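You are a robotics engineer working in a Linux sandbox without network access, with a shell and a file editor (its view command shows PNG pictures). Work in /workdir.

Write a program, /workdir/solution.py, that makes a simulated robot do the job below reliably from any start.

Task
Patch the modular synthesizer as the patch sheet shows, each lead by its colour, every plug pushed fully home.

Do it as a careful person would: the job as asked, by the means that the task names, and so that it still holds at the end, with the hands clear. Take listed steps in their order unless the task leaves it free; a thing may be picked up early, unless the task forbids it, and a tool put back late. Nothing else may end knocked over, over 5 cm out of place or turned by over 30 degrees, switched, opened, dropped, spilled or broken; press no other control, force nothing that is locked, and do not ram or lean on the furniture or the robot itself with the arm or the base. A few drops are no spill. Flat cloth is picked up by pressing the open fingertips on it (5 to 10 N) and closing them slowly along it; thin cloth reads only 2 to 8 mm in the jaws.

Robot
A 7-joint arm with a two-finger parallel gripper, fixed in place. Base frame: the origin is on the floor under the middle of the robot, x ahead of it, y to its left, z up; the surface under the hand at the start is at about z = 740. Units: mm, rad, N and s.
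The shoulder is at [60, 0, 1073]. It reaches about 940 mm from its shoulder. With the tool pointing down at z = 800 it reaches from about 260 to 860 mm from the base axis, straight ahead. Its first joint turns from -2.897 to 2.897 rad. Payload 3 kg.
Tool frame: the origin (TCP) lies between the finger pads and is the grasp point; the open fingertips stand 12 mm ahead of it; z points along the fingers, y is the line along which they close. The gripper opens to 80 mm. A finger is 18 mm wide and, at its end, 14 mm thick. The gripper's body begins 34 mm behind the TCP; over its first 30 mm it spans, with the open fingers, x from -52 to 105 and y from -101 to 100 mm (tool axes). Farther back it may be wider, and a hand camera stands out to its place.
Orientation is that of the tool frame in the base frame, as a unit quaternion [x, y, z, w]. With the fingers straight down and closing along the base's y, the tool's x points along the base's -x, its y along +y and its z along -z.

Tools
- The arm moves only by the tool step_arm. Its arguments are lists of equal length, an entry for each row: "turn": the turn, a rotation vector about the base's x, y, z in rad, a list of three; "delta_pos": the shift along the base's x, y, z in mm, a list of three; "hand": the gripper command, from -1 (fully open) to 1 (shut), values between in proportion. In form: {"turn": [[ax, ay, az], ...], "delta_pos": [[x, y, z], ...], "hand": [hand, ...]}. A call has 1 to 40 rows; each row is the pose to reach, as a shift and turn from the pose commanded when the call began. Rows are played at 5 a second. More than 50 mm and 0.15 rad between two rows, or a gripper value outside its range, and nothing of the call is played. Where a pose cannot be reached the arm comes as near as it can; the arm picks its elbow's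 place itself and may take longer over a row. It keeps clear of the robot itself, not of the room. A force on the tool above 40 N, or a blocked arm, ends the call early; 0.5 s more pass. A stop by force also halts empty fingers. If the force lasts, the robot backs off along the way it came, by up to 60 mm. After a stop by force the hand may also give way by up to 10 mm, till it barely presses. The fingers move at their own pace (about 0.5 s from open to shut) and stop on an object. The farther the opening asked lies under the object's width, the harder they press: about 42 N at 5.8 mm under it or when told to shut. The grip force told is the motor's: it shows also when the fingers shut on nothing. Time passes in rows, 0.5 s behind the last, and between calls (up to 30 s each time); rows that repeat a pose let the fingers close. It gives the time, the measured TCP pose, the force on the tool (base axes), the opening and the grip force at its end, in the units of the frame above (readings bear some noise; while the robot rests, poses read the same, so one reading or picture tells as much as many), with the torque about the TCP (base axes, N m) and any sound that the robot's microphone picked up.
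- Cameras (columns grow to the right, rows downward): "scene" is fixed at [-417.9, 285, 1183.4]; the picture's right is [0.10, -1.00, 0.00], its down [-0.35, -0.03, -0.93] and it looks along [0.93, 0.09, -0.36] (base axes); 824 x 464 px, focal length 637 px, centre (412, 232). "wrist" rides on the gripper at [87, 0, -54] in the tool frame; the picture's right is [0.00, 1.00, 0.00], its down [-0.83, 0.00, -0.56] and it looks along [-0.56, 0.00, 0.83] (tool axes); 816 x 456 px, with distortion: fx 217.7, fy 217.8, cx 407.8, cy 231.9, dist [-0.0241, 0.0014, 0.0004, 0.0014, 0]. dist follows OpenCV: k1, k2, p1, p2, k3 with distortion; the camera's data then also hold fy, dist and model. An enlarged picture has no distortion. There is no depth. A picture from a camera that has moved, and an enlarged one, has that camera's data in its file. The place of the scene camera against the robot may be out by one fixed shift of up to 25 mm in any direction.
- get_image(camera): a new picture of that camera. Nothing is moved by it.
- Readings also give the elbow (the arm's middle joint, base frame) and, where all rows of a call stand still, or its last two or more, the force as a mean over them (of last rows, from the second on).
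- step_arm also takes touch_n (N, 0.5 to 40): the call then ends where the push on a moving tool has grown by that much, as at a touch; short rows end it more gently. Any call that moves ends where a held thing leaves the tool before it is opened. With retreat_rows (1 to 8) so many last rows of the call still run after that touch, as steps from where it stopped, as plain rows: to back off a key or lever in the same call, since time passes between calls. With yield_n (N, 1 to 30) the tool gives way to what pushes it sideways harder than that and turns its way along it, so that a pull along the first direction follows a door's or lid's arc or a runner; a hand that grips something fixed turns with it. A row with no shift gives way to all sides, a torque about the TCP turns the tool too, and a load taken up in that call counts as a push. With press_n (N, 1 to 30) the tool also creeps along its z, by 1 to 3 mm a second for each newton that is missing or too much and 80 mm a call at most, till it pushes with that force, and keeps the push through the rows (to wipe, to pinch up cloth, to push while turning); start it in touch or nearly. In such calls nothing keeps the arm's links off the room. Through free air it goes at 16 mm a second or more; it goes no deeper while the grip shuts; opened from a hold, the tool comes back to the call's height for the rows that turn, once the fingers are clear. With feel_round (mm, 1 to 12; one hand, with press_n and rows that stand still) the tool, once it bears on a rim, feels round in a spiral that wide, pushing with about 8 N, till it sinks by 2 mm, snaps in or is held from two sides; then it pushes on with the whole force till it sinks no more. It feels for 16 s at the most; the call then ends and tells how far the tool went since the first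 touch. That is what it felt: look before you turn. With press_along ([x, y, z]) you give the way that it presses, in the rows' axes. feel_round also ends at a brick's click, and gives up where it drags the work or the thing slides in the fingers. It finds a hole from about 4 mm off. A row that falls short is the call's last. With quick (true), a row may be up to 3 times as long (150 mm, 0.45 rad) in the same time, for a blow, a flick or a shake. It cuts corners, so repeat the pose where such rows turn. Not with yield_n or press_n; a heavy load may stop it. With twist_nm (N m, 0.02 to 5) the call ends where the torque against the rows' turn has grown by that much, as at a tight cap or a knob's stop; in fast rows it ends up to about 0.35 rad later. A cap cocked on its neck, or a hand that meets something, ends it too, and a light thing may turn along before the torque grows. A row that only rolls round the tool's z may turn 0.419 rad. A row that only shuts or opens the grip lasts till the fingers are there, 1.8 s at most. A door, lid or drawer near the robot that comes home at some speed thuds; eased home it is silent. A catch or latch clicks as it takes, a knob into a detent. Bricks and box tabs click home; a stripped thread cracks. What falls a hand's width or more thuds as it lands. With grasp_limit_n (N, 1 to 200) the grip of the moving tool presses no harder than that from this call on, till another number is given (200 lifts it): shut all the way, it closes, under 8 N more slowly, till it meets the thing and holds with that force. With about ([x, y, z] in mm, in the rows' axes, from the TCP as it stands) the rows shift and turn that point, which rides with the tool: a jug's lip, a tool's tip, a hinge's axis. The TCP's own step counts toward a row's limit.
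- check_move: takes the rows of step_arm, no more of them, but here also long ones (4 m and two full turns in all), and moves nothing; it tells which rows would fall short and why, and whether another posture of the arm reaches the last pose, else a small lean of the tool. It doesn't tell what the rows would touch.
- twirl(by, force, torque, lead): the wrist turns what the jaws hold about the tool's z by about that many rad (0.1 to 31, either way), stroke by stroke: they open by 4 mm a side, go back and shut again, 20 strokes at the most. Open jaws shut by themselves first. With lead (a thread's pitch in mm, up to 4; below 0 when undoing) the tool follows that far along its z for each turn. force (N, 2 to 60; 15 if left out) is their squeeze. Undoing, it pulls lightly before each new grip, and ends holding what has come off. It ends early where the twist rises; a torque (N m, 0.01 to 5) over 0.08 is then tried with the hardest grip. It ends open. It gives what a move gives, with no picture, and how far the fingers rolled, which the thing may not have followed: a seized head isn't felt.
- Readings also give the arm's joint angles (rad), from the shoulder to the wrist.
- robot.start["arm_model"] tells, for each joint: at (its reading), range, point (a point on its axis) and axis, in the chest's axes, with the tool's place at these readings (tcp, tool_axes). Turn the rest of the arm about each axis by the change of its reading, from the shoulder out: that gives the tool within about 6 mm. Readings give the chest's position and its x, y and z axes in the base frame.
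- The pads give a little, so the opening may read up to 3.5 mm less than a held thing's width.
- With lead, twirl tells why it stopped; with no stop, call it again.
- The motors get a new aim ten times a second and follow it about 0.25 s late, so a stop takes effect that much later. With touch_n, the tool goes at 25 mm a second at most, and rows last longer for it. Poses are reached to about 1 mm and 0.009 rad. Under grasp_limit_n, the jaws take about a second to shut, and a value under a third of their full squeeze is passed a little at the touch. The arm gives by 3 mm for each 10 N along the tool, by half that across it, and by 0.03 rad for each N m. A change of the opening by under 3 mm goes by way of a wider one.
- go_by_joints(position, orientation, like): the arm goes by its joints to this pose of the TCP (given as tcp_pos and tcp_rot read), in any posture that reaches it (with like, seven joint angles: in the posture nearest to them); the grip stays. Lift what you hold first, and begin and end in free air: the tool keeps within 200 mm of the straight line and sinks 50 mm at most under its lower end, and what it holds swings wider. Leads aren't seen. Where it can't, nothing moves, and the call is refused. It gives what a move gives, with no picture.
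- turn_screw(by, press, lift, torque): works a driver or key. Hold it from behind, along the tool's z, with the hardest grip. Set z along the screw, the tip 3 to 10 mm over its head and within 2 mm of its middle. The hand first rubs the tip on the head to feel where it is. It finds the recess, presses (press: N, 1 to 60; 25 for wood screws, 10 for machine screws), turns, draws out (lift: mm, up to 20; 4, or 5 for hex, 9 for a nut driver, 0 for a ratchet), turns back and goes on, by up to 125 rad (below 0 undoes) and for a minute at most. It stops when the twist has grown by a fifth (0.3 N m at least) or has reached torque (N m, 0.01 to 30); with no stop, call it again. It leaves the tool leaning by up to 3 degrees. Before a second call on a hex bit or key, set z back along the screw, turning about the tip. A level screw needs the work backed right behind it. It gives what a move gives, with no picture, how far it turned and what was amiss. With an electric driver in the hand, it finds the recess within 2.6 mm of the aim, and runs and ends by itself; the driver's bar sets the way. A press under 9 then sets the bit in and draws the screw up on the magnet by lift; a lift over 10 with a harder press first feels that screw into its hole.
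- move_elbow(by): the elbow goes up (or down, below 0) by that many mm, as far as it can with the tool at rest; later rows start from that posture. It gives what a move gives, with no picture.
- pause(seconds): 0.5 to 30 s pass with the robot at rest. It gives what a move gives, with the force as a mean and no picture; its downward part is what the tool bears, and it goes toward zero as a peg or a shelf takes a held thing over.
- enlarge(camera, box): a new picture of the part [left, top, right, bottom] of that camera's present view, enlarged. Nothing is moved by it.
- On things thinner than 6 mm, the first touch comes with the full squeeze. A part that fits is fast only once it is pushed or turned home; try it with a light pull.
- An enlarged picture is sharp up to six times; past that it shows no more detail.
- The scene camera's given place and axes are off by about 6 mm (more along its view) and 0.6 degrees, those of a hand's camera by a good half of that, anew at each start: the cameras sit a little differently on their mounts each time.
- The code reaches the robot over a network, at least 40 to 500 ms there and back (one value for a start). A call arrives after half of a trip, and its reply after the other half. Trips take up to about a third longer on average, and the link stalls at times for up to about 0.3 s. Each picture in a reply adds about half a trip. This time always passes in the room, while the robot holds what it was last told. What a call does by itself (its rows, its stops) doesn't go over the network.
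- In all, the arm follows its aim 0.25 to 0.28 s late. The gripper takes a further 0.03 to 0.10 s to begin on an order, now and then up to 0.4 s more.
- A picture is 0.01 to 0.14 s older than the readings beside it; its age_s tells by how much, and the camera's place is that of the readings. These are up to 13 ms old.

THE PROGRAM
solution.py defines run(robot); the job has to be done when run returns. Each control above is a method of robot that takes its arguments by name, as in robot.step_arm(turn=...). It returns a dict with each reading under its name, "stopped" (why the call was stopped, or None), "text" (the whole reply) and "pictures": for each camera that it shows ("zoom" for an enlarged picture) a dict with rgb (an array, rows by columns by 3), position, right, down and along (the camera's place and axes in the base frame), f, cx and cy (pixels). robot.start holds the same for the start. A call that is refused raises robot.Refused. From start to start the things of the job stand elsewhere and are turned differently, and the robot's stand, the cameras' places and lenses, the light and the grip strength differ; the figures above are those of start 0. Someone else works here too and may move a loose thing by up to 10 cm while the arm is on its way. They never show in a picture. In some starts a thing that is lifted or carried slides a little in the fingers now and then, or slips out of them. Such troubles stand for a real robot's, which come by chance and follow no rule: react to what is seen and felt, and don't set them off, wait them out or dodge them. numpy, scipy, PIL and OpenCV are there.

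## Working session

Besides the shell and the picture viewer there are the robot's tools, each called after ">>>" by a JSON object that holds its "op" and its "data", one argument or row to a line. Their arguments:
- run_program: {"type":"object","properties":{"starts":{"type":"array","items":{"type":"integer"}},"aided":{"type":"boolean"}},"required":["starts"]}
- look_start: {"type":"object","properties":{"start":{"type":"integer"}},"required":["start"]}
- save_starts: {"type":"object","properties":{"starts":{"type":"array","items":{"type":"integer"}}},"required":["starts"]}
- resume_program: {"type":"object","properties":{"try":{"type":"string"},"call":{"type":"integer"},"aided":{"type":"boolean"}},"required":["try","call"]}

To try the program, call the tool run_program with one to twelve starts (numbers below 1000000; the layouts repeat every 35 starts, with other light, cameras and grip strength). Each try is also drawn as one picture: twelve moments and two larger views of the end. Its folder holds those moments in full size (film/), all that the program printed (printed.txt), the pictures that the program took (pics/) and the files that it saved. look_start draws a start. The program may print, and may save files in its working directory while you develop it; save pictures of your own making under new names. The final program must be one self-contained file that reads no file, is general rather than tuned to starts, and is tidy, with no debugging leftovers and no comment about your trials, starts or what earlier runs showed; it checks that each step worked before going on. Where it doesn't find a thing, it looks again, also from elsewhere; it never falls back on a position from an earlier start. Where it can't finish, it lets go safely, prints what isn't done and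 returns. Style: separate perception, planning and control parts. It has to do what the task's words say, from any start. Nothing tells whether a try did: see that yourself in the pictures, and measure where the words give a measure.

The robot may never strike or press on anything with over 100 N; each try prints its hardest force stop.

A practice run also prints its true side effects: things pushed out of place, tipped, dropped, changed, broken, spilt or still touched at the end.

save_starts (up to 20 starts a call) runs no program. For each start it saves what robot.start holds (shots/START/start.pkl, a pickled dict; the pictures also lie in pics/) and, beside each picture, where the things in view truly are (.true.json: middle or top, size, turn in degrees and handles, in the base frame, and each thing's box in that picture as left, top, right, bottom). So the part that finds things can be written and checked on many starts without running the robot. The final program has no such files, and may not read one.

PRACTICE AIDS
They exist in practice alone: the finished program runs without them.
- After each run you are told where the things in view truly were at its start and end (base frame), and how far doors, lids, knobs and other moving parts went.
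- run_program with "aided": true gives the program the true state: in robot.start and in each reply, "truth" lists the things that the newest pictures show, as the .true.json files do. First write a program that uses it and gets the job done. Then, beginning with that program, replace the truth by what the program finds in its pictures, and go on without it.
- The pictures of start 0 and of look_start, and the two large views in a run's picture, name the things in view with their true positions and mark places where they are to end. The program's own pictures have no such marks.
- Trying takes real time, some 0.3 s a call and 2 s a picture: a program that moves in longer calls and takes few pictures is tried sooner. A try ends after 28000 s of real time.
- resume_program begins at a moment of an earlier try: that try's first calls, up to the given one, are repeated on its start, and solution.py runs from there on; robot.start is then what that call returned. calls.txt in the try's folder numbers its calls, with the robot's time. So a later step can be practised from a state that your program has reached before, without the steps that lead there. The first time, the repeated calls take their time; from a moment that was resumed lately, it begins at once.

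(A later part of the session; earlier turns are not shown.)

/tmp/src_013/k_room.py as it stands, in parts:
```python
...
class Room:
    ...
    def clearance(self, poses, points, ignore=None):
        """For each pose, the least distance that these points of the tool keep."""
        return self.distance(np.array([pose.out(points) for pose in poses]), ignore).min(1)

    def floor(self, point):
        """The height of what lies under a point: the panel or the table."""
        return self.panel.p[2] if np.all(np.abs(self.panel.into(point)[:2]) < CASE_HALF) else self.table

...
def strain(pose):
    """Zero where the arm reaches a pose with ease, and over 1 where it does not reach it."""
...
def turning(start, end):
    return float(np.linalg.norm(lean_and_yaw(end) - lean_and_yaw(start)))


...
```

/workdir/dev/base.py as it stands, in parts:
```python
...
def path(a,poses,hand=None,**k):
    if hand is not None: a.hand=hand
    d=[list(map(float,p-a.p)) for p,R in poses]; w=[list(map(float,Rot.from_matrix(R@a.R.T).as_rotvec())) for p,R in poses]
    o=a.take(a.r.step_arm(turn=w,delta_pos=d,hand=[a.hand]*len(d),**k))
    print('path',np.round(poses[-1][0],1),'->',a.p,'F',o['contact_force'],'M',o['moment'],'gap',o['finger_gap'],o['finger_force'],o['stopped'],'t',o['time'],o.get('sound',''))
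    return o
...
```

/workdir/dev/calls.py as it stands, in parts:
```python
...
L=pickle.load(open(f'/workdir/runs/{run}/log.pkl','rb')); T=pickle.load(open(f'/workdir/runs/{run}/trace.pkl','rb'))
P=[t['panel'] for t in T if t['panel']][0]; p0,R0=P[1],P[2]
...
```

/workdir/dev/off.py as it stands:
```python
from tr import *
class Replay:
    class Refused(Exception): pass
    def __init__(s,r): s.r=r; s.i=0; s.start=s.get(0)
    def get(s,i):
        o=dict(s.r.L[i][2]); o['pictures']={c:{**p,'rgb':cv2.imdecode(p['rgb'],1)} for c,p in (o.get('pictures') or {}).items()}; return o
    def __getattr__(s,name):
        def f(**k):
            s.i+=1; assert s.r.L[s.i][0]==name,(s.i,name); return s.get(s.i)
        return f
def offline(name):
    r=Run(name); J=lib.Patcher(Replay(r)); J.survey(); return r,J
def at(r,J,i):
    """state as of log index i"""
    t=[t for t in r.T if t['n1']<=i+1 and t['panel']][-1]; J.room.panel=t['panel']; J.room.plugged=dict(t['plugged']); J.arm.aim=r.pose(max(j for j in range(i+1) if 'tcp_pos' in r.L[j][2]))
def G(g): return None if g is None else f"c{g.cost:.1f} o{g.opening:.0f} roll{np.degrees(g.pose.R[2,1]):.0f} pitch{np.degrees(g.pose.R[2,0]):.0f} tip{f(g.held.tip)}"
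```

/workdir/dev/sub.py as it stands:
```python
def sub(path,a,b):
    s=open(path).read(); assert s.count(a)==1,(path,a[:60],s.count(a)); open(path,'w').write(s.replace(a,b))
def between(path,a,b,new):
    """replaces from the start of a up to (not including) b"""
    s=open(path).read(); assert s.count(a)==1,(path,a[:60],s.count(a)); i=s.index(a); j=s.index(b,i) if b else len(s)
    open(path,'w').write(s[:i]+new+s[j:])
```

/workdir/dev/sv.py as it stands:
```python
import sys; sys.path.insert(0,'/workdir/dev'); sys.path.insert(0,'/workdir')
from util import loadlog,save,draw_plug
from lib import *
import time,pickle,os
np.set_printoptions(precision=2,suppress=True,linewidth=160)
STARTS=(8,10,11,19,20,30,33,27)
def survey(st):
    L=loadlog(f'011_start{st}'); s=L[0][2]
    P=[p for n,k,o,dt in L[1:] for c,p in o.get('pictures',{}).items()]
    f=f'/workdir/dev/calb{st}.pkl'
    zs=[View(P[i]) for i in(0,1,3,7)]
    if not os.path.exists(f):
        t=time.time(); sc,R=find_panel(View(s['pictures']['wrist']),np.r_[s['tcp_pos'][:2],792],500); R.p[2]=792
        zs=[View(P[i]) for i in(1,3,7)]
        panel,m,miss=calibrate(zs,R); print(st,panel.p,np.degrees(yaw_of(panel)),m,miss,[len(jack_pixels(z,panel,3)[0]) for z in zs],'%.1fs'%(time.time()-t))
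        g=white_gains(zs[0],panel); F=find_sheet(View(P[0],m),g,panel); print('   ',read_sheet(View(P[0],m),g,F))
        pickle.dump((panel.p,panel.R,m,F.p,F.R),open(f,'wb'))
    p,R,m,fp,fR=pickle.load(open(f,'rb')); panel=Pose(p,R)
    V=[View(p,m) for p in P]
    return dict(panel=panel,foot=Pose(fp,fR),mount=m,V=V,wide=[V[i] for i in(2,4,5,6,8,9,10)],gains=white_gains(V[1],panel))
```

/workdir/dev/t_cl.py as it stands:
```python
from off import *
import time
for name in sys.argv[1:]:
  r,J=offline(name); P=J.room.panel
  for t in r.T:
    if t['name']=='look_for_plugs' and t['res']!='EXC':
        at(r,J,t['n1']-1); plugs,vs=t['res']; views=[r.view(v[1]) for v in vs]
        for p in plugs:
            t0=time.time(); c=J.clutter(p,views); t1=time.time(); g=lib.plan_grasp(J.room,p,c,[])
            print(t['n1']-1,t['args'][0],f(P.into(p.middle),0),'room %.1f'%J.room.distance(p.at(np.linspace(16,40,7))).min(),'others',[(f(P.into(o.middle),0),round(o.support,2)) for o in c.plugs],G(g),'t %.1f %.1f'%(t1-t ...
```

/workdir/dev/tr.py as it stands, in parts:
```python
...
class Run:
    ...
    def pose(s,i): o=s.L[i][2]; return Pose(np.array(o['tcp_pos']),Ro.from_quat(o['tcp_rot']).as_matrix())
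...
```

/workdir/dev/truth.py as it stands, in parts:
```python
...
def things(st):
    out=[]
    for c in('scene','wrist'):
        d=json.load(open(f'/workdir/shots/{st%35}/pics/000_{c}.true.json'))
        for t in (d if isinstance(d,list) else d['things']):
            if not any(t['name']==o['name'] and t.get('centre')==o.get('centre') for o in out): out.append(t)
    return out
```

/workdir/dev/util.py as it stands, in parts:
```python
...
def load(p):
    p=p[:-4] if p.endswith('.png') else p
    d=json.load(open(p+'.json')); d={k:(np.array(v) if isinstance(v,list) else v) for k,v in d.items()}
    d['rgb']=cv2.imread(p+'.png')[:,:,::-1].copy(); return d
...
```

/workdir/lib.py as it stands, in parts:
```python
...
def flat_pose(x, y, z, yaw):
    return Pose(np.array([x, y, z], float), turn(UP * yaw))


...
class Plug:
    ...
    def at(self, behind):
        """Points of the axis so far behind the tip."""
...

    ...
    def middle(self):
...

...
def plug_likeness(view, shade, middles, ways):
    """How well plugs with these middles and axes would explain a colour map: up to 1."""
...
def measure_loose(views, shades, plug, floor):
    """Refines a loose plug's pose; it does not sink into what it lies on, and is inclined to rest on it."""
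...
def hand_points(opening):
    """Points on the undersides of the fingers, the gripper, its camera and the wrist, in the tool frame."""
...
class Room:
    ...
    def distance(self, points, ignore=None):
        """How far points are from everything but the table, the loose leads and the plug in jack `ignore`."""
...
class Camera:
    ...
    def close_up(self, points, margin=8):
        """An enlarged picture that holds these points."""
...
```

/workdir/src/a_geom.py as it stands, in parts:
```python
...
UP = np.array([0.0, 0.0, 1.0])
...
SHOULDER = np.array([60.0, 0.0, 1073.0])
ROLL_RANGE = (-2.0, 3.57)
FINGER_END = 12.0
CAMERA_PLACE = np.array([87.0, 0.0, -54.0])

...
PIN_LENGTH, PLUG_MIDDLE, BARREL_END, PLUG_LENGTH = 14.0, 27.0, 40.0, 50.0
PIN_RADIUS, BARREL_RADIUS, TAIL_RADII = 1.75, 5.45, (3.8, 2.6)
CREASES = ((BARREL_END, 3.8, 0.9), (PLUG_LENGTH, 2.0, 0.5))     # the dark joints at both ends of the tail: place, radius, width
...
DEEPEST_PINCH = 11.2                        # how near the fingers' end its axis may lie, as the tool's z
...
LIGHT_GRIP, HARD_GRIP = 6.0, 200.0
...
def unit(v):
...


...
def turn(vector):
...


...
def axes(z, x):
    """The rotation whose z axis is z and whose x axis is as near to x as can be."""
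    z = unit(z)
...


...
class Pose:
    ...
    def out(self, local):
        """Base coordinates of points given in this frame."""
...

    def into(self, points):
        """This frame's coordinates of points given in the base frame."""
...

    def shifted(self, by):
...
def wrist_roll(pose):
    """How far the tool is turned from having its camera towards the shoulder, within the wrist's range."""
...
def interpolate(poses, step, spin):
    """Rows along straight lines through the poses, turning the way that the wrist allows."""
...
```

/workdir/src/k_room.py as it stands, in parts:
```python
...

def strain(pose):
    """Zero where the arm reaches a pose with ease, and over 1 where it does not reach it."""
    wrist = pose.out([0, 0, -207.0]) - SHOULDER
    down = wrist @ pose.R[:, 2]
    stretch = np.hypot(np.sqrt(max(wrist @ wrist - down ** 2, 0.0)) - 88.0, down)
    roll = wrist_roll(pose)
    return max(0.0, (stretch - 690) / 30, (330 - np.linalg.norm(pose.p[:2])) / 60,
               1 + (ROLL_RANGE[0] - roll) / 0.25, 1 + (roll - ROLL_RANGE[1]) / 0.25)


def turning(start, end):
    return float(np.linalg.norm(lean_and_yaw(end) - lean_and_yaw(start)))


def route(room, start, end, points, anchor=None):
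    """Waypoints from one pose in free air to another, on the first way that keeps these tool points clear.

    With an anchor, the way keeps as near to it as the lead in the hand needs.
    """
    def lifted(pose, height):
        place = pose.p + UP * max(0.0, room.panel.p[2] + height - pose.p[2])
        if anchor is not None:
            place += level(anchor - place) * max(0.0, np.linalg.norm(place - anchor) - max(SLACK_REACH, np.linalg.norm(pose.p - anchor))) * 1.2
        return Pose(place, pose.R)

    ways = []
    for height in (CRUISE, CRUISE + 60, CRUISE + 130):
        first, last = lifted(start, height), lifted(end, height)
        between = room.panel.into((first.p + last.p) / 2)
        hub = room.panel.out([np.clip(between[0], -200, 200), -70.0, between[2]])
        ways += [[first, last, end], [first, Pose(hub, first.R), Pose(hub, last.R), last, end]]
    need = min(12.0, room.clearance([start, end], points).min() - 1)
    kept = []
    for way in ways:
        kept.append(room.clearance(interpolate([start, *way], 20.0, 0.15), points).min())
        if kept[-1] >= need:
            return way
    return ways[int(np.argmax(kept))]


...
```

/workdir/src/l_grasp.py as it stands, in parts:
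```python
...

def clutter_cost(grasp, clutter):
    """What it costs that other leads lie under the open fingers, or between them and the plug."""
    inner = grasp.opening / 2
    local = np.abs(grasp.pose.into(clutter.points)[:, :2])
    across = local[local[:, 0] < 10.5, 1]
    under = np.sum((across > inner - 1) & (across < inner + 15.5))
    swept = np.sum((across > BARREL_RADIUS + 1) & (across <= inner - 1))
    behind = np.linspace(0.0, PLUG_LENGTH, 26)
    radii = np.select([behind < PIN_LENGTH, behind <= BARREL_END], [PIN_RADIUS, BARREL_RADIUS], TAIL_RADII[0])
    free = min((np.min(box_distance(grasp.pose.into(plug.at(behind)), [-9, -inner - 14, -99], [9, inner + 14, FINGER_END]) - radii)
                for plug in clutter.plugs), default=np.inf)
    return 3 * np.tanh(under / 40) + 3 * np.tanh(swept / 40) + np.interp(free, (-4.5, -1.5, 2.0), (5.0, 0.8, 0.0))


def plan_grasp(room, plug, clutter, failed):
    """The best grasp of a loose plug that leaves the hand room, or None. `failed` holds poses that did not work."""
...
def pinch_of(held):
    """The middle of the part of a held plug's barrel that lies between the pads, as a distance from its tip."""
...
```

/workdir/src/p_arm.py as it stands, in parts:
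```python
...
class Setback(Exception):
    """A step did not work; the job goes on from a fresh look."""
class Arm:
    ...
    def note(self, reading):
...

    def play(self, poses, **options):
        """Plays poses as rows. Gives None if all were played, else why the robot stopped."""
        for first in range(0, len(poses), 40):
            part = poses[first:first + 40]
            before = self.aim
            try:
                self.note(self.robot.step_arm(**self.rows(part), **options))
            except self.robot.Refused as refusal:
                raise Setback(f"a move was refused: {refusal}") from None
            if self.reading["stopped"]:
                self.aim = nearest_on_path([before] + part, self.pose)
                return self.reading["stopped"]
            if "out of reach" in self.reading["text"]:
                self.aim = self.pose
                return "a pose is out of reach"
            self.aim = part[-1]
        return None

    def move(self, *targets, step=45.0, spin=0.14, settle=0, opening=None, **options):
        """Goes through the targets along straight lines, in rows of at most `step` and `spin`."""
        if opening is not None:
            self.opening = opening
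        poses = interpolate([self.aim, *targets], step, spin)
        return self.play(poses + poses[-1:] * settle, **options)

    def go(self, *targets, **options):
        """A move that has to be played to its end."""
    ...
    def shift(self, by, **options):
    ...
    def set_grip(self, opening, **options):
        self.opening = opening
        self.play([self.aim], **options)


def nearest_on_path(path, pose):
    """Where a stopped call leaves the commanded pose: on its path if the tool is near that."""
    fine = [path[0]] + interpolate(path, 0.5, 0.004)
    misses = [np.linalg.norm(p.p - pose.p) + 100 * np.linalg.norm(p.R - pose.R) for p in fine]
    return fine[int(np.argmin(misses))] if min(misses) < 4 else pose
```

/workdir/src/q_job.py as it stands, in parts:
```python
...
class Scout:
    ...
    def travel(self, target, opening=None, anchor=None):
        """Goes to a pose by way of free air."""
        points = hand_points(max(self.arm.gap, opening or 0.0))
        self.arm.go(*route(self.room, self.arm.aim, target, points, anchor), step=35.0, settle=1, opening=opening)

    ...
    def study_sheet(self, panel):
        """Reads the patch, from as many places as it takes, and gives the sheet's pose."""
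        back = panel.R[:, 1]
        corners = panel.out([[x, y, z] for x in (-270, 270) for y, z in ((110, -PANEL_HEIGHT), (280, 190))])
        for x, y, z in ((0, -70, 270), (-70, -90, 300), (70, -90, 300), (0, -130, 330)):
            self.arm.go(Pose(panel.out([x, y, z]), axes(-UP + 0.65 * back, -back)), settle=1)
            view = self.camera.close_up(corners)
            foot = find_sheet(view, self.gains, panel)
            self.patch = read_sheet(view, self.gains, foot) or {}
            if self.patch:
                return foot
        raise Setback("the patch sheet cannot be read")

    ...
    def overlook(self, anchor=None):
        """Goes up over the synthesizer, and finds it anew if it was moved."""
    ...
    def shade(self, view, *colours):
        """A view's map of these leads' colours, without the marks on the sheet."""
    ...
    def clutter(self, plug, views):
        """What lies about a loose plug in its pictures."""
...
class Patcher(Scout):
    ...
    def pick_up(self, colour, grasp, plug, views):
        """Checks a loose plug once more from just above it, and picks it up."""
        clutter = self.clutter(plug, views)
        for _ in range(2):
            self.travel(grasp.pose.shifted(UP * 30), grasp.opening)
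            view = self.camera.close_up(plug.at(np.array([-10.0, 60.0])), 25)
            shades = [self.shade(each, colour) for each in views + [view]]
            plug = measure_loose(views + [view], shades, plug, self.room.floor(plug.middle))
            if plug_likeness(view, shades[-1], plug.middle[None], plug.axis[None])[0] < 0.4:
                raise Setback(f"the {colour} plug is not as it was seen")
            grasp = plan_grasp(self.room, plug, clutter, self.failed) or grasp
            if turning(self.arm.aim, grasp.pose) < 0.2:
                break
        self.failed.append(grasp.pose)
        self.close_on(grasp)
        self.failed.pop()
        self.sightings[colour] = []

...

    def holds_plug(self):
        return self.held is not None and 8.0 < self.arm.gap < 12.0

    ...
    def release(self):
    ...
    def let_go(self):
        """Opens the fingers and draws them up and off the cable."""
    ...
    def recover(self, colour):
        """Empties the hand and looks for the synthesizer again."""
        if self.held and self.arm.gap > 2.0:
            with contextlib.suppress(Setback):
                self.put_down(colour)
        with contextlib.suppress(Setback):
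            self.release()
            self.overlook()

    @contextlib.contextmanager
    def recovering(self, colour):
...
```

View /workdir/runs/015_start1/film.png

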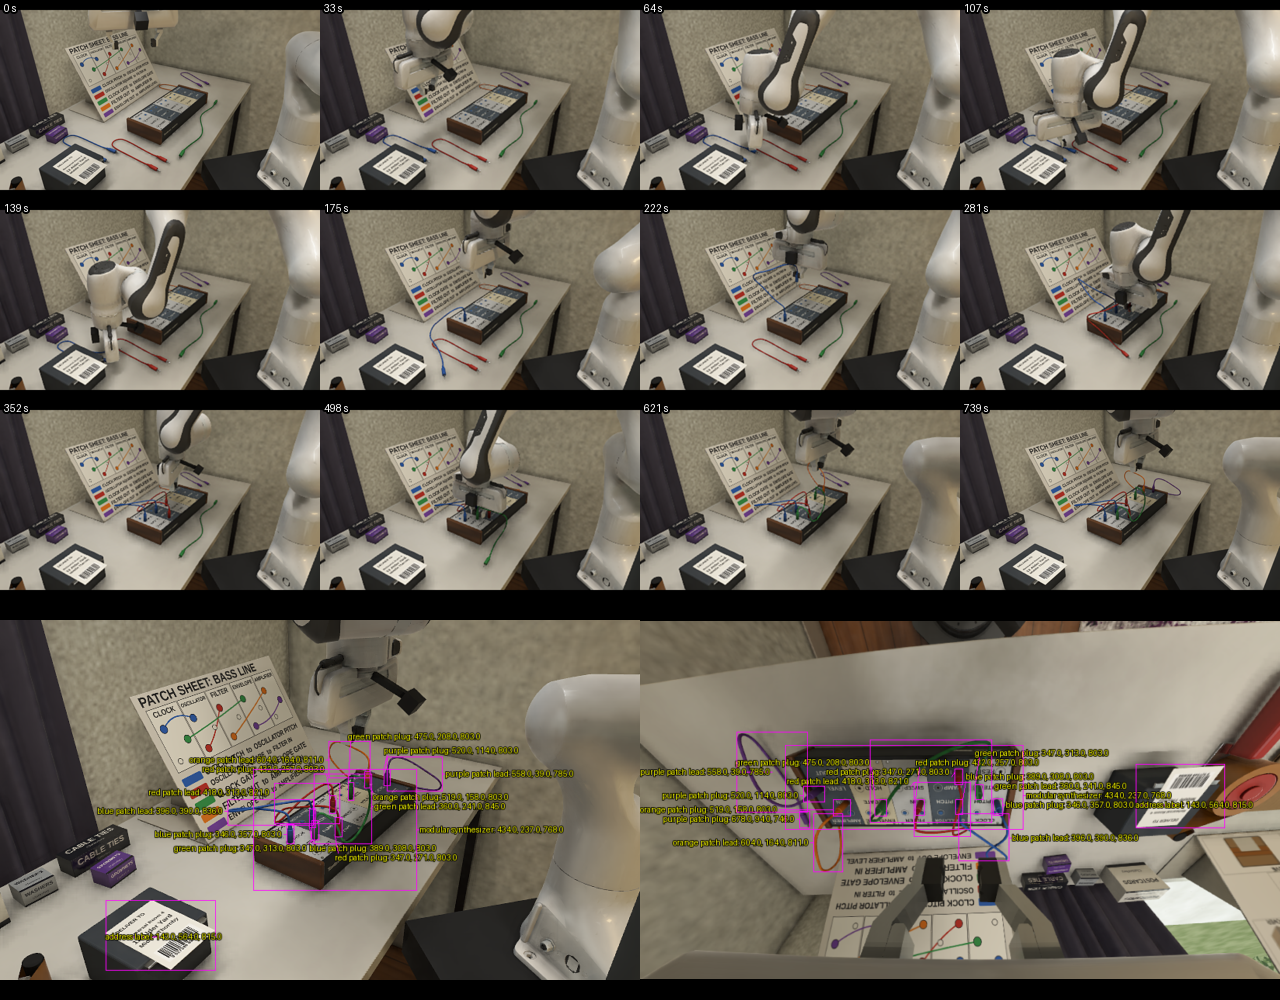

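```bash
cd /workdir/dev; python3 calls.py 015_start1 28-30 142-145; python3 - <<'E'
from off import *
r,J=offline('015_start1'); P=J.room.panel
for t in r.L[0][2]['truth']:
    if 'feeder' in t['name'] or 'label' in t['name']: print(t, f(P.into(t['centre'])))
O=P.into(J.room.others.data); O=O[(O[:,0]<-180)&(O[:,0]>-480)&(np.abs(O[:,1])<200)]
for z in range(-50,60,10):
    m=O[(O[:,2]>=z)&(O[:,2]<z+10)]
    if len(m): print(z,len(m),f(m.min(0),0),f(m.max(0),0))
for i in (29,41,53,65,77):
    p=r.pose(i); pts=p.out(hand_points(44)); d=J.room.distance(pts); k=d.argmin(); print(i,f(P.into(p.p)),'x',f(p.R[:,0]@P.R,2),'z',f(p.R[:,2]@P.R,2),'nearest',f(hand_points(44)[k]),f(P.into(pts[k])),'%.1f'%d[k],'M',r.L[i][2]['moment'],'F',r.L[i][2]['contact_force'])
for name in ('015_start1','015_start2','013_start0','013_start8'):
    r=Run(name); out=[]
    for i in range(0,len(r.L)):
        o=r.L[i][2]
        if 'elbow' in o and (not out or i>=out[-1][0]+20):
            p=r.pose(i); w=p.out([0,0,-207.])-SHOULDER; n=unit(np.cross(UP,w)); out.append((i,round(float((np.array(o['elbow'])-SHOULDER)@n))))
    print(name,out)
E
```

```text
28 t44 r2 d(0,-0,-12) h-0.10  -> (-292.2,41.0,-19.6) y-40 z(-2,-2) F(0,0,-0) g44.1/0  |b(5.6,3.6,26.8)t90 z745
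29 t46 r8 d(0,0,-21) h-0.10 touch=2.5 -> (-292.2,40.4,-33.3) y-40 z(-2,-2) F(-1,-1,1) g44.1/0 stopped in row 7:  |b(5.2,3.9,13.1)t90 z745
30 t47 r2 d(0,0,30) h-0.10  -> (-291.2,40.3,-3.8) y-40 z(-2,-3) F(-1,-0,-0) g44.1/0  

142 t254 r2 d(0,-0,-12) h0.45  -> (-276.5,-107.5,-22.1) y-92 z(-0,-0) F(0,0,0) g21.8/0  |r(11.1,0.7,24.1)t90 z745
143 t257 r8 d(0,0,-21) h0.45 touch=2.5 -> (-275.2,-106.5,-37.3) y-92 z(0,0) F(1,-0,0) g21.8/0 stops so far: 1, the hardest at 40 stopped in row 7:  |r(12.2,1.9,8.9)t90 z745
144 t258 r1 d(0,0,0) h1.00 lim=6.0 -> (-275.3,-106.4,-38.8) y-92 z(-0,-0) F(0,0,0) g9.9/16 stops so far: 1, the hardest at 40 |r(12.1,0.5,7.4)t90 z745
145 t260 r3 d(0,0,25) h1.00 lim=200.0 -> (-274.8,-106.4,-14.6) y-92 z(-0,-0) F(1,0,1) g9.7/33 stops so far: 1, the hardest at 40 |r(12.0,-0.5,6.6)t90 z770

{'name': 'address label', 'centre': [143.0, 564.0, 815.0], 'size': [76.0, 114.0, 0.0], 'yaw': -45.0, 'tilt': 0, 'foot_top_z': [814.0, 816.0]} (-438.7,-5.3,23.8)
{'name': 'label feeder', 'centre': [161.0, 583.0, 777.0], 'size': [120.0, 118.0, 75.0], 'yaw': -45.0, 'tilt': 0, 'foot_top_z': [740.0, 815.0]} (-441.3,20.7,-14.2)
-50 302 (-479,-70,-50) (-370,93,-40)
-40 325 (-479,-70,-40) (-370,93,-30)
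-30 313 (-479,-70,-30) (-370,93,-20)
-20 302 (-479,-70,-20) (-370,93,-10)
-10 325 (-479,-70,-10) (-370,93,-0)
0 313 (-479,-70,0) (-370,93,10)
10 295 (-479,-70,10) (-370,92,20)
20 170 (-479,-70,20) (-378,92,29)
29 (-292.2,40.4,-33.3) x (0.76,-0.65,0.00) z (-0.03,-0.04,-1.00) nearest (-20.0,91.8,-34.0) (-365.6,-15.3,5.5) 5.4 M [0.0, -0.08, 0.03] F [-1.0, 0.3, 1.3]
41 (-291.6,39.2,-32.3) x (0.75,-0.64,-0.17) z (-0.17,0.07,-0.98) nearest (-20.0,91.8,-34.0) (-360.1,-20.4,9.4) 12.6 M [-0.05, -0.09, 0.01] F [-1.8, -0.1, 2.2]
53 (-290.5,40.7,-26.5) x (0.32,-0.93,-0.17) z (-0.15,0.13,-0.98) nearest (7.0,102.0,-34.0) (-378.7,-5.3,15.1) 0.7 M [0.0, -0.02, -0.01] F [1.1, -0.1, 0.2]
65 (-289.6,42.4,-34.2) x (-0.43,-0.90,-0.00) z (-0.05,0.03,-1.00) nearest (20.0,102.0,-34.0) (-388.6,66.9,5.1) 0.6 M [-0.14, 0.0, -0.01] F [0.3, -1.2, 3.1]
77 (-293.5,38.2,-36.0) x (0.76,-0.65,-0.00) z (0.05,0.07,-1.00) nearest (-20.0,81.6,-34.0) (-363.1,-13.3,-9.0) 5.5 M [-0.05, 0.09, 0.03] F [0.5, -1.3, 2.3]
015_start1 [(0, 1), (20, -58), (40, -44), (60, -61), (80, -5), (100, 63), (120, -13), (140, -35), (160, -10), (180, 6), (200, 46), (220, 11), (240, -13), (260, -21), (280, -7), (301, 140), (321, 245), (341, 210), (361, 140), (381, 227), (401, 211)]
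015_start2 [(0, -26), (20, 37), (41, -143), (62, -113), (82, -150), (103, -147), (124, -57), (144, -188), (164, -45), (184, -7), (204, -15), (224, 12), (244, -5), (264, -22), (284, -13), (304, 30), (324, 68), (344, 57), (364, 2), (384, 42), (405, 34), (425, 4)]
013_start0 [(0, 0), (20, 44), (42, -101), (62, -99), (82, -101), (102, -95), (122, 8), (144, -152), (164, -139), (184, 59), (205, -99), (225, -41), (245, -37), (265, 33), (286, 9), (306, 17), (328, 14), (349, -28), (369, -21), (390, -46), (412, -22), (432, -20), (453, -8), (473, -64)]
013_start8 [(0, 0), (20, -53), (42, -14), (63, -47), (85, 4), (105, 5), (125, -1), (145, 16), (165, -112), (185, -77), (207, 121), (227, -28), (247, 0), (269, -4), (289, 48), (309, 18), (329, 27), (349, 24), (369, 21), (391, 60), (412, 59), (433, 68), (453, 145), (473, 104)]
```

```bash
cd /workdir/dev; cat t_plan.py | head -40; cat truth.py | head -40; ls ../shots | wc -l; ls ../shots | tr '\n' ' '; python3 - <<'E'
from tr import *
r=Run('015_start1'); print([j['range'] for j in r.L[0][2]['arm_model']['joints']] if 'joints' in r.L[0][2]['arm_model'] else r.L[0][2]['arm_model'])
E
```

```text
from sv import *
ims=[]
for st in (4,9,33):
    S=survey(st); P=S['panel']; T=Pose(P.out([0,0,-52]),P.R); g=plane_grid(T,700,450,3.)[::-1]
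    ims.append(np.hstack([V.sample(V.rgb,g) for V in [S['wide'][0],S['wide'][2],S['wide'][3],S['scene']]]))
save('v/x.png',np.vstack(ims))
import json,numpy as np
def things(st):
    out=[]
    for c in('scene','wrist'):
        d=json.load(open(f'/workdir/shots/{st%35}/pics/000_{c}.true.json'))
        for t in (d if isinstance(d,list) else d['things']):
            if not any(t['name']==o['name'] and t.get('centre')==o.get('centre') for o in out): out.append(t)
    return out
35
0 1 10 11 12 13 14 15 16 17 18 19 2 20 21 22 23 24 25 26 27 28 29 3 30 31 32 33 34 4 5 6 7 8 9 {'at': [1.19642, -0.38519, 0.01292, 2.3904, 0.00541, 1.13621, 1.20637], 'range': [[-2.86234, 2.86234], [-1.72788, 1.72788], [-2.86234, 2.86234], [0.10472, 3.03687], [-2.86234, 2.86234], [-0.57596, 3.12414], [-3.64774, 2.07694]], 'point': [[60.0, 0.0, 0.0], [60.0, 0.0, 0.0], [16.6, -110.5, 292.8], [43.5, -39.0, 323.8], [179.7, 319.1, 237.0], [179.7, 319.1, 237.0], [211.1, 401.3, 130.0]], 'axis': [[0.0, 0.0, 1.0], [-0.9307, 0.3657, 0.0], [-0.1374, -0.3497, 0.9267], [-0.935, 0.3545, -0.0049], [0.3235, 0.8474, -0.421], [-0.9343, 0.3566, 0.0], [0.0, 0.0, -1.0]], 'slides': [False, False, False, False, False, False, False], 'tcp': [211.1, 401.3, 30.0], 'tool_axes': [[-1.0, 0.0002, 0.0], [0.0002, 1.0, 0.0], [0.0, 0.0, -1.0]]}
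```

```bash
cd /workdir/dev; python3 - <<'E'
from tr import *
from truth import things
for st in range(35):
    T=things(st); S=[t for t in T if t['name']=='modular synthesizer']
    import json
    if not S:
        rough=json.load(open('rough.json')); x=rough[str(st)] if isinstance(rough,dict) else rough[st]; P=flat_pose(x[0],x[1],792,x[-1] if abs(x[-1])<4 else np.radians(x[-1]))
    else: P=flat_pose(*S[0]['centre'][:2],792,np.radians(S[0]['yaw']))
    pl=[(t['name'][0],P.into(t['centre']),np.hypot(t['centre'][0]-60,t['centre'][1])) for t in T if 'plug' in t['name']]
    fe=[f(P.into(t['centre'])[:2],0) for t in T if t['name']=='label feeder']
    print(st,'sh',f(P.into(SHOULDER)[:2],0),'rmin %.0f rmax %.0f'%(min(p[2] for p in pl),max(p[2] for p in pl)),'fe',fe,'b',[f(p[1][:2],0) for p in pl if p[0]=='b'],'r',[f(p[1][:2],0) for p in pl if p[0]=='r'],'other',sorted({t['name'] for t in T if 'patch' not in t['name'] and 'label' not in t['name'] and 'modular' not in t['name']}))
E
```

```text
0 sh (-20,-544) rmin 385 rmax 720 fe [] b ['(-282,-179)', '(-237,-172)'] r ['(-298,30)', '(-253,38)'] other []Traceback (most recent call last):
  File "<stdin>", line 7, in <module>
TypeError: bad operand type for abs(): 'list'
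```

```bash
cd /workdir/dev; head -c 300 rough.json; echo; grep -n rough *.py | head -5
```

```text
{"0": [[0.92, [505.0, 353.0, 792.0], -49], [0.92, [482.0, 346.0, 784.0], -49]], "1": [[0.94, [440.0, 217.0, 792.0], -50], [0.94, [437.0, 238.0, 792.0], -49]], "2": [[0.91, [585.0, 377.0, 800.0], -48], [0.96, [542.0, 382.0, 792.0], -49]], "3": [[0.94, [546.0, 239.0, 800.0], -49], [0.93, [503.0, 224.0
t_col.py:4:rough=json.load(open('dev/rough.json'))
t_col.py:11:    _,p,yw=rough[str(i)][1]; P=flat_pose(*p,np.radians(yw))
t_map.py:6:    T=things(st); r=json.load(open('dev/rough.json')); r=r[str(st)] if isinstance(r,dict) else r[st]; r=r[1]; c=np.array(r[1][:2]); a=np.radians(r[2])
t_panel.py:14:json.dump(res,open('dev/rough.json','w'))
```

```bash
cd /workdir/dev; python3 - <<'E'
from tr import *
from truth import things
import json
rough=json.load(open('rough.json'))
for st in range(35):
    T=things(st); S=[t for t in T if t['name']=='modular synthesizer']
    if not S:
        x=rough[str(st)][1]; P=flat_pose(*x[1][:2],792,np.radians(x[2]))
    else: P=flat_pose(*S[0]['centre'][:2],792,np.radians(S[0]['yaw']))
    pl=[(t['name'][0],P.into(t['centre']),np.hypot(t['centre'][0]-60,t['centre'][1])) for t in T if 'plug' in t['name']]
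    fe=[f(P.into(t['centre'])[:2],0) for t in T if t['name']=='label feeder']
    print(st,'*'*(not S),'sh',f(P.into(SHOULDER)[:2],0),'r %.0f %.0f'%(min(p[2] for p in pl),max(p[2] for p in pl)),'fe',*fe,'b',*[f(p[1][:2],0) for p in pl if p[0]=='b'],'r',*[f(p[1][:2],0) for p in pl if p[0]=='r'],*sorted({t['name'] for t in T if 'patch' not in t['name'] and 'label' not in t['name'] and 'modular' not in t['name']}))
E
```

```text
0  sh (-20,-544) r 385 720 fe b (-282,-179) (-237,-172) r (-298,30) (-253,38)
1 * sh (-68,-441) r 305 630 fe (-441,18) b (-336,28) (-291,31) r (-278,-122) (-232,-123)
2 * sh (-28,-614) r 434 716 fe b (-354,-121) (-313,-101) r (-257,-29) (-212,-23)
3 * sh (-130,-479) r 329 709 fe (-448,39) b (-312,-108) (-269,-139) r (-265,-29) (-222,-36)
4  sh (-190,-597) r 516 721 fe b (-339,109) (-301,82) r (-281,-10) (-236,-19)
5  sh (-90,-507) r 421 665 fe b (-347,78) (-309,59) r (-292,-28) (-249,-14)
6 * sh (-125,-569) r 402 719 fe b (-336,-46) (-290,-41) r (-255,-47) (-210,-40)
7  sh (-99,-531) r 367 690 fe b (-293,-210) (-248,-196) r (-265,-32) (-219,-27)
8  sh (-224,-424) r 329 721 fe b (-332,65) (-285,73) r (-298,-66) (-256,-84)
9  sh (140,-532) r 407 684 fe b (-348,-52) (-309,-29) r (-262,-149) (-223,-126)
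10  sh (-54,-620) r 431 758 fe b (-366,-172) (-321,-182) r (-272,-115) (-226,-119)
11 * sh (-29,-520) r 407 632 fe (-450,28) b (-379,-87) (-335,-75) r (-257,-26) (-218,-50)
12  sh (68,-520) r 366 659 fe b (-286,-14) (-241,-5) r (-255,-86) (-209,-90)
13 * sh (-152,-521) r 327 776 fe b (-323,-47) (-278,-54) r (-243,-128) (-199,-113)
14  sh (-97,-575) r 441 695 fe b (-333,-135) (-287,-132) r (-266,-39) (-245,-59)
15 * sh (-176,-510) r 373 691 fe (-448,33) b (-348,-143) (-306,-161) r (-257,17) (-211,11)
16  sh (-123,-446) r 366 622 fe b (-333,90) (-294,66) r (-294,-34) (-249,-22)
17  sh (-13,-566) r 425 649 fe b (-353,-100) (-310,-86) r (-276,-46) (-231,-40)
18  sh (-160,-471) r 319 658 fe b (-352,-51) (-310,-67) r (-287,-2) (-252,-32)
19  sh (29,-598) r 500 602 fe b (-359,-160) (-313,-161) r (-255,-67) (-210,-76)
20  sh (-81,-575) r 459 635 fe b (-274,21) (-228,24) r (-259,-94) (-214,-83)
21  sh (-161,-504) r 389 758 fe b (-371,-114) (-328,-100) r (-305,75) (-263,58)
22  sh (-27,-556) r 445 636 fe b (-342,-59) (-297,-59) r (-283,8) (-240,-7)
23  sh (-83,-452) r 296 550 fe b (-402,-105) (-362,-127) r (-252,-110) (-206,-111)
24 * sh (-124,-616) r 458 713 fe b (-360,-133) (-314,-141) r (-264,-72) (-224,-94)
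25  sh (-39,-453) r 332 614 fe b (-365,-71) (-320,-60) r (-272,-42) (-226,-40)
26 * sh (-173,-518) r 374 771 fe b (-351,-43) (-305,-48) r (-267,-48) (-221,-48)
27  sh (-89,-477) r 361 693 fe b (-372,-99) (-327,-91) r (-256,-19) (-211,-14)
28  sh (-52,-440) r 279 669 fe b (-308,-190) (-272,-160) r (-291,-5) (-246,-20)
29 * sh (-140,-531) r 407 591 fe b (-289,41) (-219,40) r (-311,-65) (-271,-86)
30 * sh (-198,-454) r 360 630 fe (-450,99) b (-351,112) (-305,112) r (-273,-5) (-232,-26)
31  sh (-35,-527) r 441 636 fe b (-365,-128) (-321,-113) r (-262,66) (-216,63)
32  sh (-74,-453) r 310 596 fe b (-391,-135) (-345,-142) r (-287,-94) (-246,-82)
33 * sh (-250,-599) r 410 813 fe b (-377,-140) (-332,-145) r (-289,-24) (-249,-47)
34  sh (-64,-480) r 330 704 fe b (-324,-148) (-277,-148) r (-282,-41) (-242,-59)
```

```bash
cd /workdir; cat > /tmp/ed.py <<'E'
import sys; sys.path.insert(0,'dev')
from sub import *
p='src/k_room.py'
between(p,"def strain(pose):","def turning(",'''def strain(pose):
    """Zero where the arm reaches a pose with ease, also from above, and over 1 where it does not."""
    wrist = pose.out(WRIST_PLACE) - SHOULDER
    down = wrist @ pose.R[:, 2]
    stretch = np.hypot(np.sqrt(max(wrist @ wrist - down ** 2, 0.0)) - 88.0, down)
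    roll = wrist_roll(pose)
    return max(0.0, (stretch - 690) / 30, (335 - np.linalg.norm(wrist[:2])) / 35,
               1 + (ROLL_RANGE[0] - roll) / 0.25, 1 + (roll - ROLL_RANGE[1]) / 0.25)


''')
sub(p,"""    kept = []
    for way in ways:
        kept.append(room.clearance(interpolate([start, *way], 20.0, 0.15), points).min())
""","""    easy, kept = max(1.0, strain(start), strain(end)), []
    for way in ways:
        rows = interpolate([start, *way], 20.0, 0.15)
        kept.append(min(room.clearance(rows, points).min(), need + 10 * (easy + 0.1 - max(map(strain, rows)))))
""")
sub('src/a_geom.py',"CAMERA_PLACE = np.array([87.0, 0.0, -54.0])","CAMERA_PLACE, WRIST_PLACE = np.array([87.0, 0.0, -54.0]), np.array([0.0, 0.0, -207.0])")
sub('src/a_geom.py',"PIN_RADIUS, BARREL_RADIUS, TAIL_RADII = 1.75, 5.45, (3.8, 2.6)","PIN_RADIUS, BARREL_RADIUS, TAIL_RADII, CABLE_RADIUS = 1.75, 5.45, (3.8, 2.6), 2.1")
p='src/l_grasp.py'
between(p,"def clutter_cost(","    behind = np.linspace(0.0, PLUG_LENGTH, 26)",'''def depth_of(held):
    """Where the pads pinch a held plug, as the tool's z."""
    return held.at(pinch_of(held))[2]


def clutter_cost(grasp, clutter, floor):
    """What it costs that other leads lie under the open fingers, hold them up, or lie between them and the plug."""
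    inner = grasp.opening / 2
    local = grasp.pose.into(clutter.points)
    across = np.where(np.abs(local[:, 0]) < 10.5, np.abs(local[:, 1]), 0.0)
    under = (across > inner - 1) & (across < inner + 15.5)
    swept = (across > BARREL_RADIUS + 1) & (across <= inner - 1)
    lift = floor + 2 * CABLE_RADIUS - grasp.pose.out(local * [1, 1, 0] + UP * FINGER_END)[:, 2]
    propping = under & (clutter.points[:, 2] < floor + 2 * CABLE_RADIUS) & (depth_of(grasp.held) + lift > DEEPEST_PINCH)
''')
sub(p,"""    return 3 * np.tanh(under / 40) + 3 * np.tanh(swept / 40) + np.interp(free, (-4.5, -1.5, 2.0), (5.0, 0.8, 0.0))
""","""    return (2 * np.tanh(under.sum() / 40) + 5 * np.tanh(propping.sum() / 12) + 3 * np.tanh(swept.sum() / 40)
            + np.interp(free, (-4.5, -1.5, 2.0), (5.0, 0.8, 0.0)))
""")
sub(p,"clutter_cost(grasp, clutter)\n        for","clutter_cost(grasp, clutter, floor)\n        for")
p='src/p_arm.py'
between(p,"    def play(self, poses","    def move(self",'''    def call(self, control, **arguments):
        try:
            self.note(control(**arguments))
        except self.robot.Refused as refusal:
            raise Setback(f"a move was refused: {refusal}") from None

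    def play(self, poses, **options):
        """Plays poses as rows. Gives None if all were played, else why the robot stopped."""
        for first in range(0, len(poses), 40):
            part = poses[first:first + 40]
            self.call(self.robot.step_arm, **self.rows(part), **options)
            if self.reading["stopped"]:
                self.aim = nearest_on_path([self.aim] + part, self.pose)
                return self.reading["stopped"]
            if "out of reach" in self.reading["text"]:
                self.aim = self.pose
                return "a pose is out of reach"
            self.aim = part[-1]
        return None

''')
sub(p,'''        self.play([self.aim], **options)
''','''        self.play([self.aim], **options)

    def elbow_aside(self):
        """How far the elbow has swung out of the upright plane through the shoulder and the wrist."""
        normal = unit(np.cross(UP, self.pose.out(WRIST_PLACE) - SHOULDER))
        return abs((self.reading["elbow"] - SHOULDER) @ normal)

    def raise_elbow(self):
        """Keeps the elbow from drifting to one side, where the arm would run into its joints' limits."""
        if self.elbow_aside() > 90.0:
            self.call(self.robot.move_elbow, by=150.0)

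    def go_home(self):
        """Goes up, and by the joints back to the posture of the start."""
        start = self.robot.start
        home = start["tcp_pos"] + UP * 60
        self.move(self.aim.shifted(UP * max(0.0, home[2] - self.aim.p[2])))
        self.call(self.robot.go_by_joints, position=home.tolist(), orientation=list(start["tcp_rot"]), like=list(start["joint angles"]))
        self.aim = self.pose
''')
p='src/q_job.py'
sub(p,'''        points = hand_points(max(self.arm.gap, opening or 0.0))
''','''        self.arm.raise_elbow()
        points = hand_points(max(self.arm.gap, opening or 0.0))
''')
sub(p,"            self.arm.go(Pose(panel.out([x, y, z]), axes(-UP + 0.65 * back, -back)), settle=1)","            self.arm.move(Pose(panel.out([x, y, z]), axes(-UP + 0.65 * back, -back)), settle=1)")
between(p,"        clutter = self.clutter(plug, views)\n        for _ in range(2):","    def holds_plug(",'''        clutter, failed = self.clutter(plug, views), list(self.failed)
        for _ in range(2):
            self.failed = failed + [grasp.pose]
            self.travel(grasp.pose.shifted(UP * 30), grasp.opening)
            view = self.camera.close_up(plug.at(np.array([-10.0, 60.0])), 25)
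            shades = [self.shade(each, colour) for each in views + [view]]
            plug = measure_loose(views + [view], shades, plug, self.room.floor(plug.middle))
            if plug_likeness(view, shades[-1], plug.middle[None], plug.axis[None])[0] < 0.4:
                raise Setback(f"the {colour} plug is not as it was seen")
            grasp = plan_grasp(self.room, plug, clutter, failed) or grasp
            if turning(self.arm.aim, grasp.pose) < 0.2:
                break
        self.failed = failed + [grasp.pose]
        self.close_on(grasp)
        self.failed, self.sightings[colour] = failed, []

    def close_on(self, grasp):
        """Lowers the open fingers round a plug, shuts them and lifts it."""
        arm = self.arm
        arm.go(grasp.pose.shifted(UP * 30), grasp.pose.shifted(UP * 18), step=15.0, opening=grasp.opening)
        near, lowest = grasp.pose.shifted(UP * 6), grasp.pose.shifted(-UP * 3 * grasp.grounded)
        touched = arm.play(interpolate([arm.aim, near], 3.0, 0.1) + interpolate([near, lowest, lowest], 1.5, 0.1), touch_n=2.5)
        held = Plug(grasp.held.tip - (arm.pose.p[2] - grasp.pose.p[2]) * grasp.pose.R[2], grasp.held.axis)
        if touched and held.at(pinch_of(grasp.held))[2] > DEEPEST_PINCH + 1.0:
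            arm.shift(UP * 30, step=15.0)
            raise Setback("something is under the hand")
        arm.set_grip(0.0, grasp_limit_n=LIGHT_GRIP)
        self.held = held
        if self.holds_plug():
            arm.shift(UP * 25, step=10.0, grasp_limit_n=HARD_GRIP)
        if not self.holds_plug():
            self.let_go()
            raise Setback("the jaws did not get hold of the plug")

''')
sub(p,'''        with contextlib.suppress(Setback):
            self.release()
            self.overlook()
''','''        with contextlib.suppress(Setback):
            self.release()
            self.arm.raise_elbow()
            if self.arm.elbow_aside() > 120.0:
                self.arm.go_home()
            self.overlook()
''')
E
python3 /tmp/ed.py; dev/b.sh; cd dev; python3 t_cl.py 015_start1 | cut -c1-200;  python3 t_cl.py 013_start8 | cut -c1-200 | head -12
```

```text
25 blue (-336,31,-47) room 34.3 others [('(-290,35,-47)', 0.87)] None t 0.3 0.9
25 blue (-290,35,-47) room 40.0 others [('(-336,31,-47)', 0.87)] c4.4 o48 roll0 pitch0 tip(34.7,0.0,6.6) t 0.4 0.4
37 blue (-336,32,-47) room 34.2 others [('(-290,35,-47)', 0.86)] None t 0.3 0.8
37 blue (-290,35,-47) room 40.0 others [('(-336,32,-47)', 0.87)] c3.9 o48 roll0 pitch0 tip(34.7,0.0,6.5) t 0.4 0.4
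49 blue (-336,32,-47) room 34.3 others [('(-290,35,-47)', 0.86)] None t 0.3 0.9
49 blue (-290,35,-47) room 40.0 others [('(-336,32,-47)', 0.87)] c3.9 o48 roll0 pitch0 tip(34.7,0.0,6.6) t 0.4 0.4
61 blue (-336,31,-46) room 34.6 others [('(-290,35,-46)', 0.88)] None t 0.3 0.9
61 blue (-290,35,-46) room 40.0 others [('(-336,31,-46)', 0.9)] c3.7 o48 roll-3 pitch0 tip(33.8,0.0,6.9) t 0.4 0.4
73 blue (-336,32,-47) room 34.3 others [('(-290,35,-47)', 0.87)] None t 0.3 0.8
73 blue (-290,35,-47) room 40.0 others [('(-336,32,-47)', 0.88)] c3.9 o48 roll0 pitch0 tip(34.7,0.0,6.5) t 0.4 0.4
107 blue (-339,-57,-47) room 40.0 others [] c2.3 o37 roll0 pitch21 tip(27.7,0.0,20.9) t 0.1 0.4
139 red (-277,-117,-47) room 40.0 others [('(-231,-119,-47)', 0.86)] c0.0 o22 roll0 pitch0 tip(37.5,0.0,6.6) t 0.3 0.1
139 red (-231,-119,-47) room 40.0 others [('(-277,-117,-47)', 0.88), ('(-175,-153,-45)', 0.92)] c0.0 o22 roll0 pitch0 tip(37.5,0.0,6.6) t 0.6 0.2
173 red (-208,-112,-46) room 37.1 others [('(-175,-153,-46)', 0.97)] c0.0 o22 roll0 pitch0 tip(37.3,0.0,7.0) t 0.4 0.2
201 green (-175,-154,-44) room 40.0 others [] c1.1 o37 roll-5 pitch12 tip(32.4,0.0,12.9) t 0.1 0.2
209 green (-175,-153,-47) room 40.0 others [] c1.4 o37 roll-3 pitch0 tip(34.7,0.0,7.3) t 0.1 0.2
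243 green (-24,-80,-46) room 10.2 others [] None t 0.1 1.4
274 green (-231,-135,-46) room 40.0 others [] c0.2 o29 roll0 pitch0 tip(36.5,0.0,6.5) t 0.1 0.2
302 orange (221,14,-47) room 39.7 others [('(266,21,-47)', 0.79)] c2.9 o29 roll9 pitch0 tip(32.9,0.0,9.7) t 0.4 0.6
302 orange (266,21,-47) room 40.0 others [('(221,14,-47)', 0.82), ('(328,39,-47)', 0.71)] c1.1 o22 roll7 pitch0 tip(35.4,0.0,9.6) t 0.6 0.2
362 purple (369,19,-46) room 40.0 others [('(328,39,-46)', 0.71)] c0.0 o22 roll0 pitch0 tip(37.3,0.0,7.2) t 0.4 0.1
362 purple (328,39,-46) room 40.0 others [('(369,19,-46)', 0.76)] c0.0 o22 roll0 pitch0 tip(37.1,0.0,7.5) t 0.4 0.2
25 blue (-286,75,-47) room 40.0 others [('(-331,67,-47)', 0.82)] c1.1 o37 roll3 pitch0 tip(34.3,0.0,9.1) t 0.4 0.2
25 blue (-331,67,-47) room 40.0 others [('(-286,75,-47)', 0.84)] c2.8 o48 roll3 pitch-10 tip(32.4,0.0,5.9) t 0.3 0.5
62 blue (-322,-61,-47) room 40.0 others [('(-298,-64,-47)', 0.84), ('(-255,-82,-47)', 0.87)] c3.5 o48 roll0 pitch12 tip(24.2,0.0,13.5) t 0.6 0.3
75 blue (-322,-61,-47) room 40.0 others [('(-255,-82,-47)', 0.85), ('(-299,-65,-47)', 0.85), ('(-280,-3,-47)', 0.35)] c4.0 o48 roll-5 pitch0 tip(24.7,0.0,11.8) t 0.7 0.3
106 red (-285,-79,-47) room 40.0 others [('(-255,-82,-47)', 0.87)] c2.3 o18 roll-3 pitch0 tip(37.3,0.0,7.7) t 0.3 0.2
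106 red (-255,-82,-47) room 40.0 others [('(-285,-79,-47)', 0.88)] c1.3 o18 roll3 pitch0 tip(37.2,0.0,7.8) t 0.3 0.2
121 red (-285,-79,-47) room 40.0 others [('(-254,-82,-47)', 0.84)] c1.0 o18 roll0 pitch0 tip(37.5,0.0,6.6) t 0.3 0.2
121 red (-254,-82,-47) room 40.0 others [('(-285,-79,-47)', 0.85)] c0.6 o18 roll0 pitch0 tip(37.5,0.0,6.6) t 0.3 0.2
134 red (-284,-79,-47) room 40.0 others [('(-254,-82,-47)', 0.84)] c0.9 o18 roll0 pitch0 tip(37.5,0.0,6.6) t 0.3 0.2
134 red (-254,-82,-47) room 40.0 others [('(-284,-79,-47)', 0.85)] c0.6 o18 roll0 pitch0 tip(37.5,0.0,6.6) t 0.3 0.2
177 red (-75,-45,6) room -4.5 others [] c1.2 o22 roll0 pitch0 tip(37.2,0.0,7.3) t 0.1 0.3
190 red (-75,-44,5) room -5.0 others [] c1.2 o22 roll0 pitch0 tip(37.5,0.0,6.6) t 0.1 0.2
```

```bash
cd /workdir/dev; python3 - <<'E'
from tr import *
r=Run('015_start1'); M=r.L[0][2]['arm_model']; P=r.panel
def fk(q):
    R=np.eye(3); t=np.zeros(3)
    for k in range(7):
        a=np.array(M['axis'][k]); p=np.array(M['point'][k]); Q=turn(a*(q[k]-M['at'][k]))
        t=t+R@(p-Q@p); R=R@Q
    return R@np.array(M['tcp'])+t+[0,0,1073]
q0=np.array(r.L[331][2]['joint angles']); q1=np.array(r.L[0][2]['joint angles'])
print(r.L[0][2]['tcp_pos'],fk(q1),fk(q0))
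for s in np.linspace(0,1,9): print(f(P.into(fk(q0+(q1-q0)*s)),0),end=' ')
E
```

```text
[211.1, 401.2, 1103.0] [ 211.62306868  400.93427714 1103.08507758] [329.91851429 251.25635014 989.92078417]
(-80,-69,199) (-79,-88,130) (-97,-110,82) (-132,-124,60) (-174,-124,66) (-214,-111,99) (-244,-90,156) (-262,-70,230) (-271,-60,312) 
```

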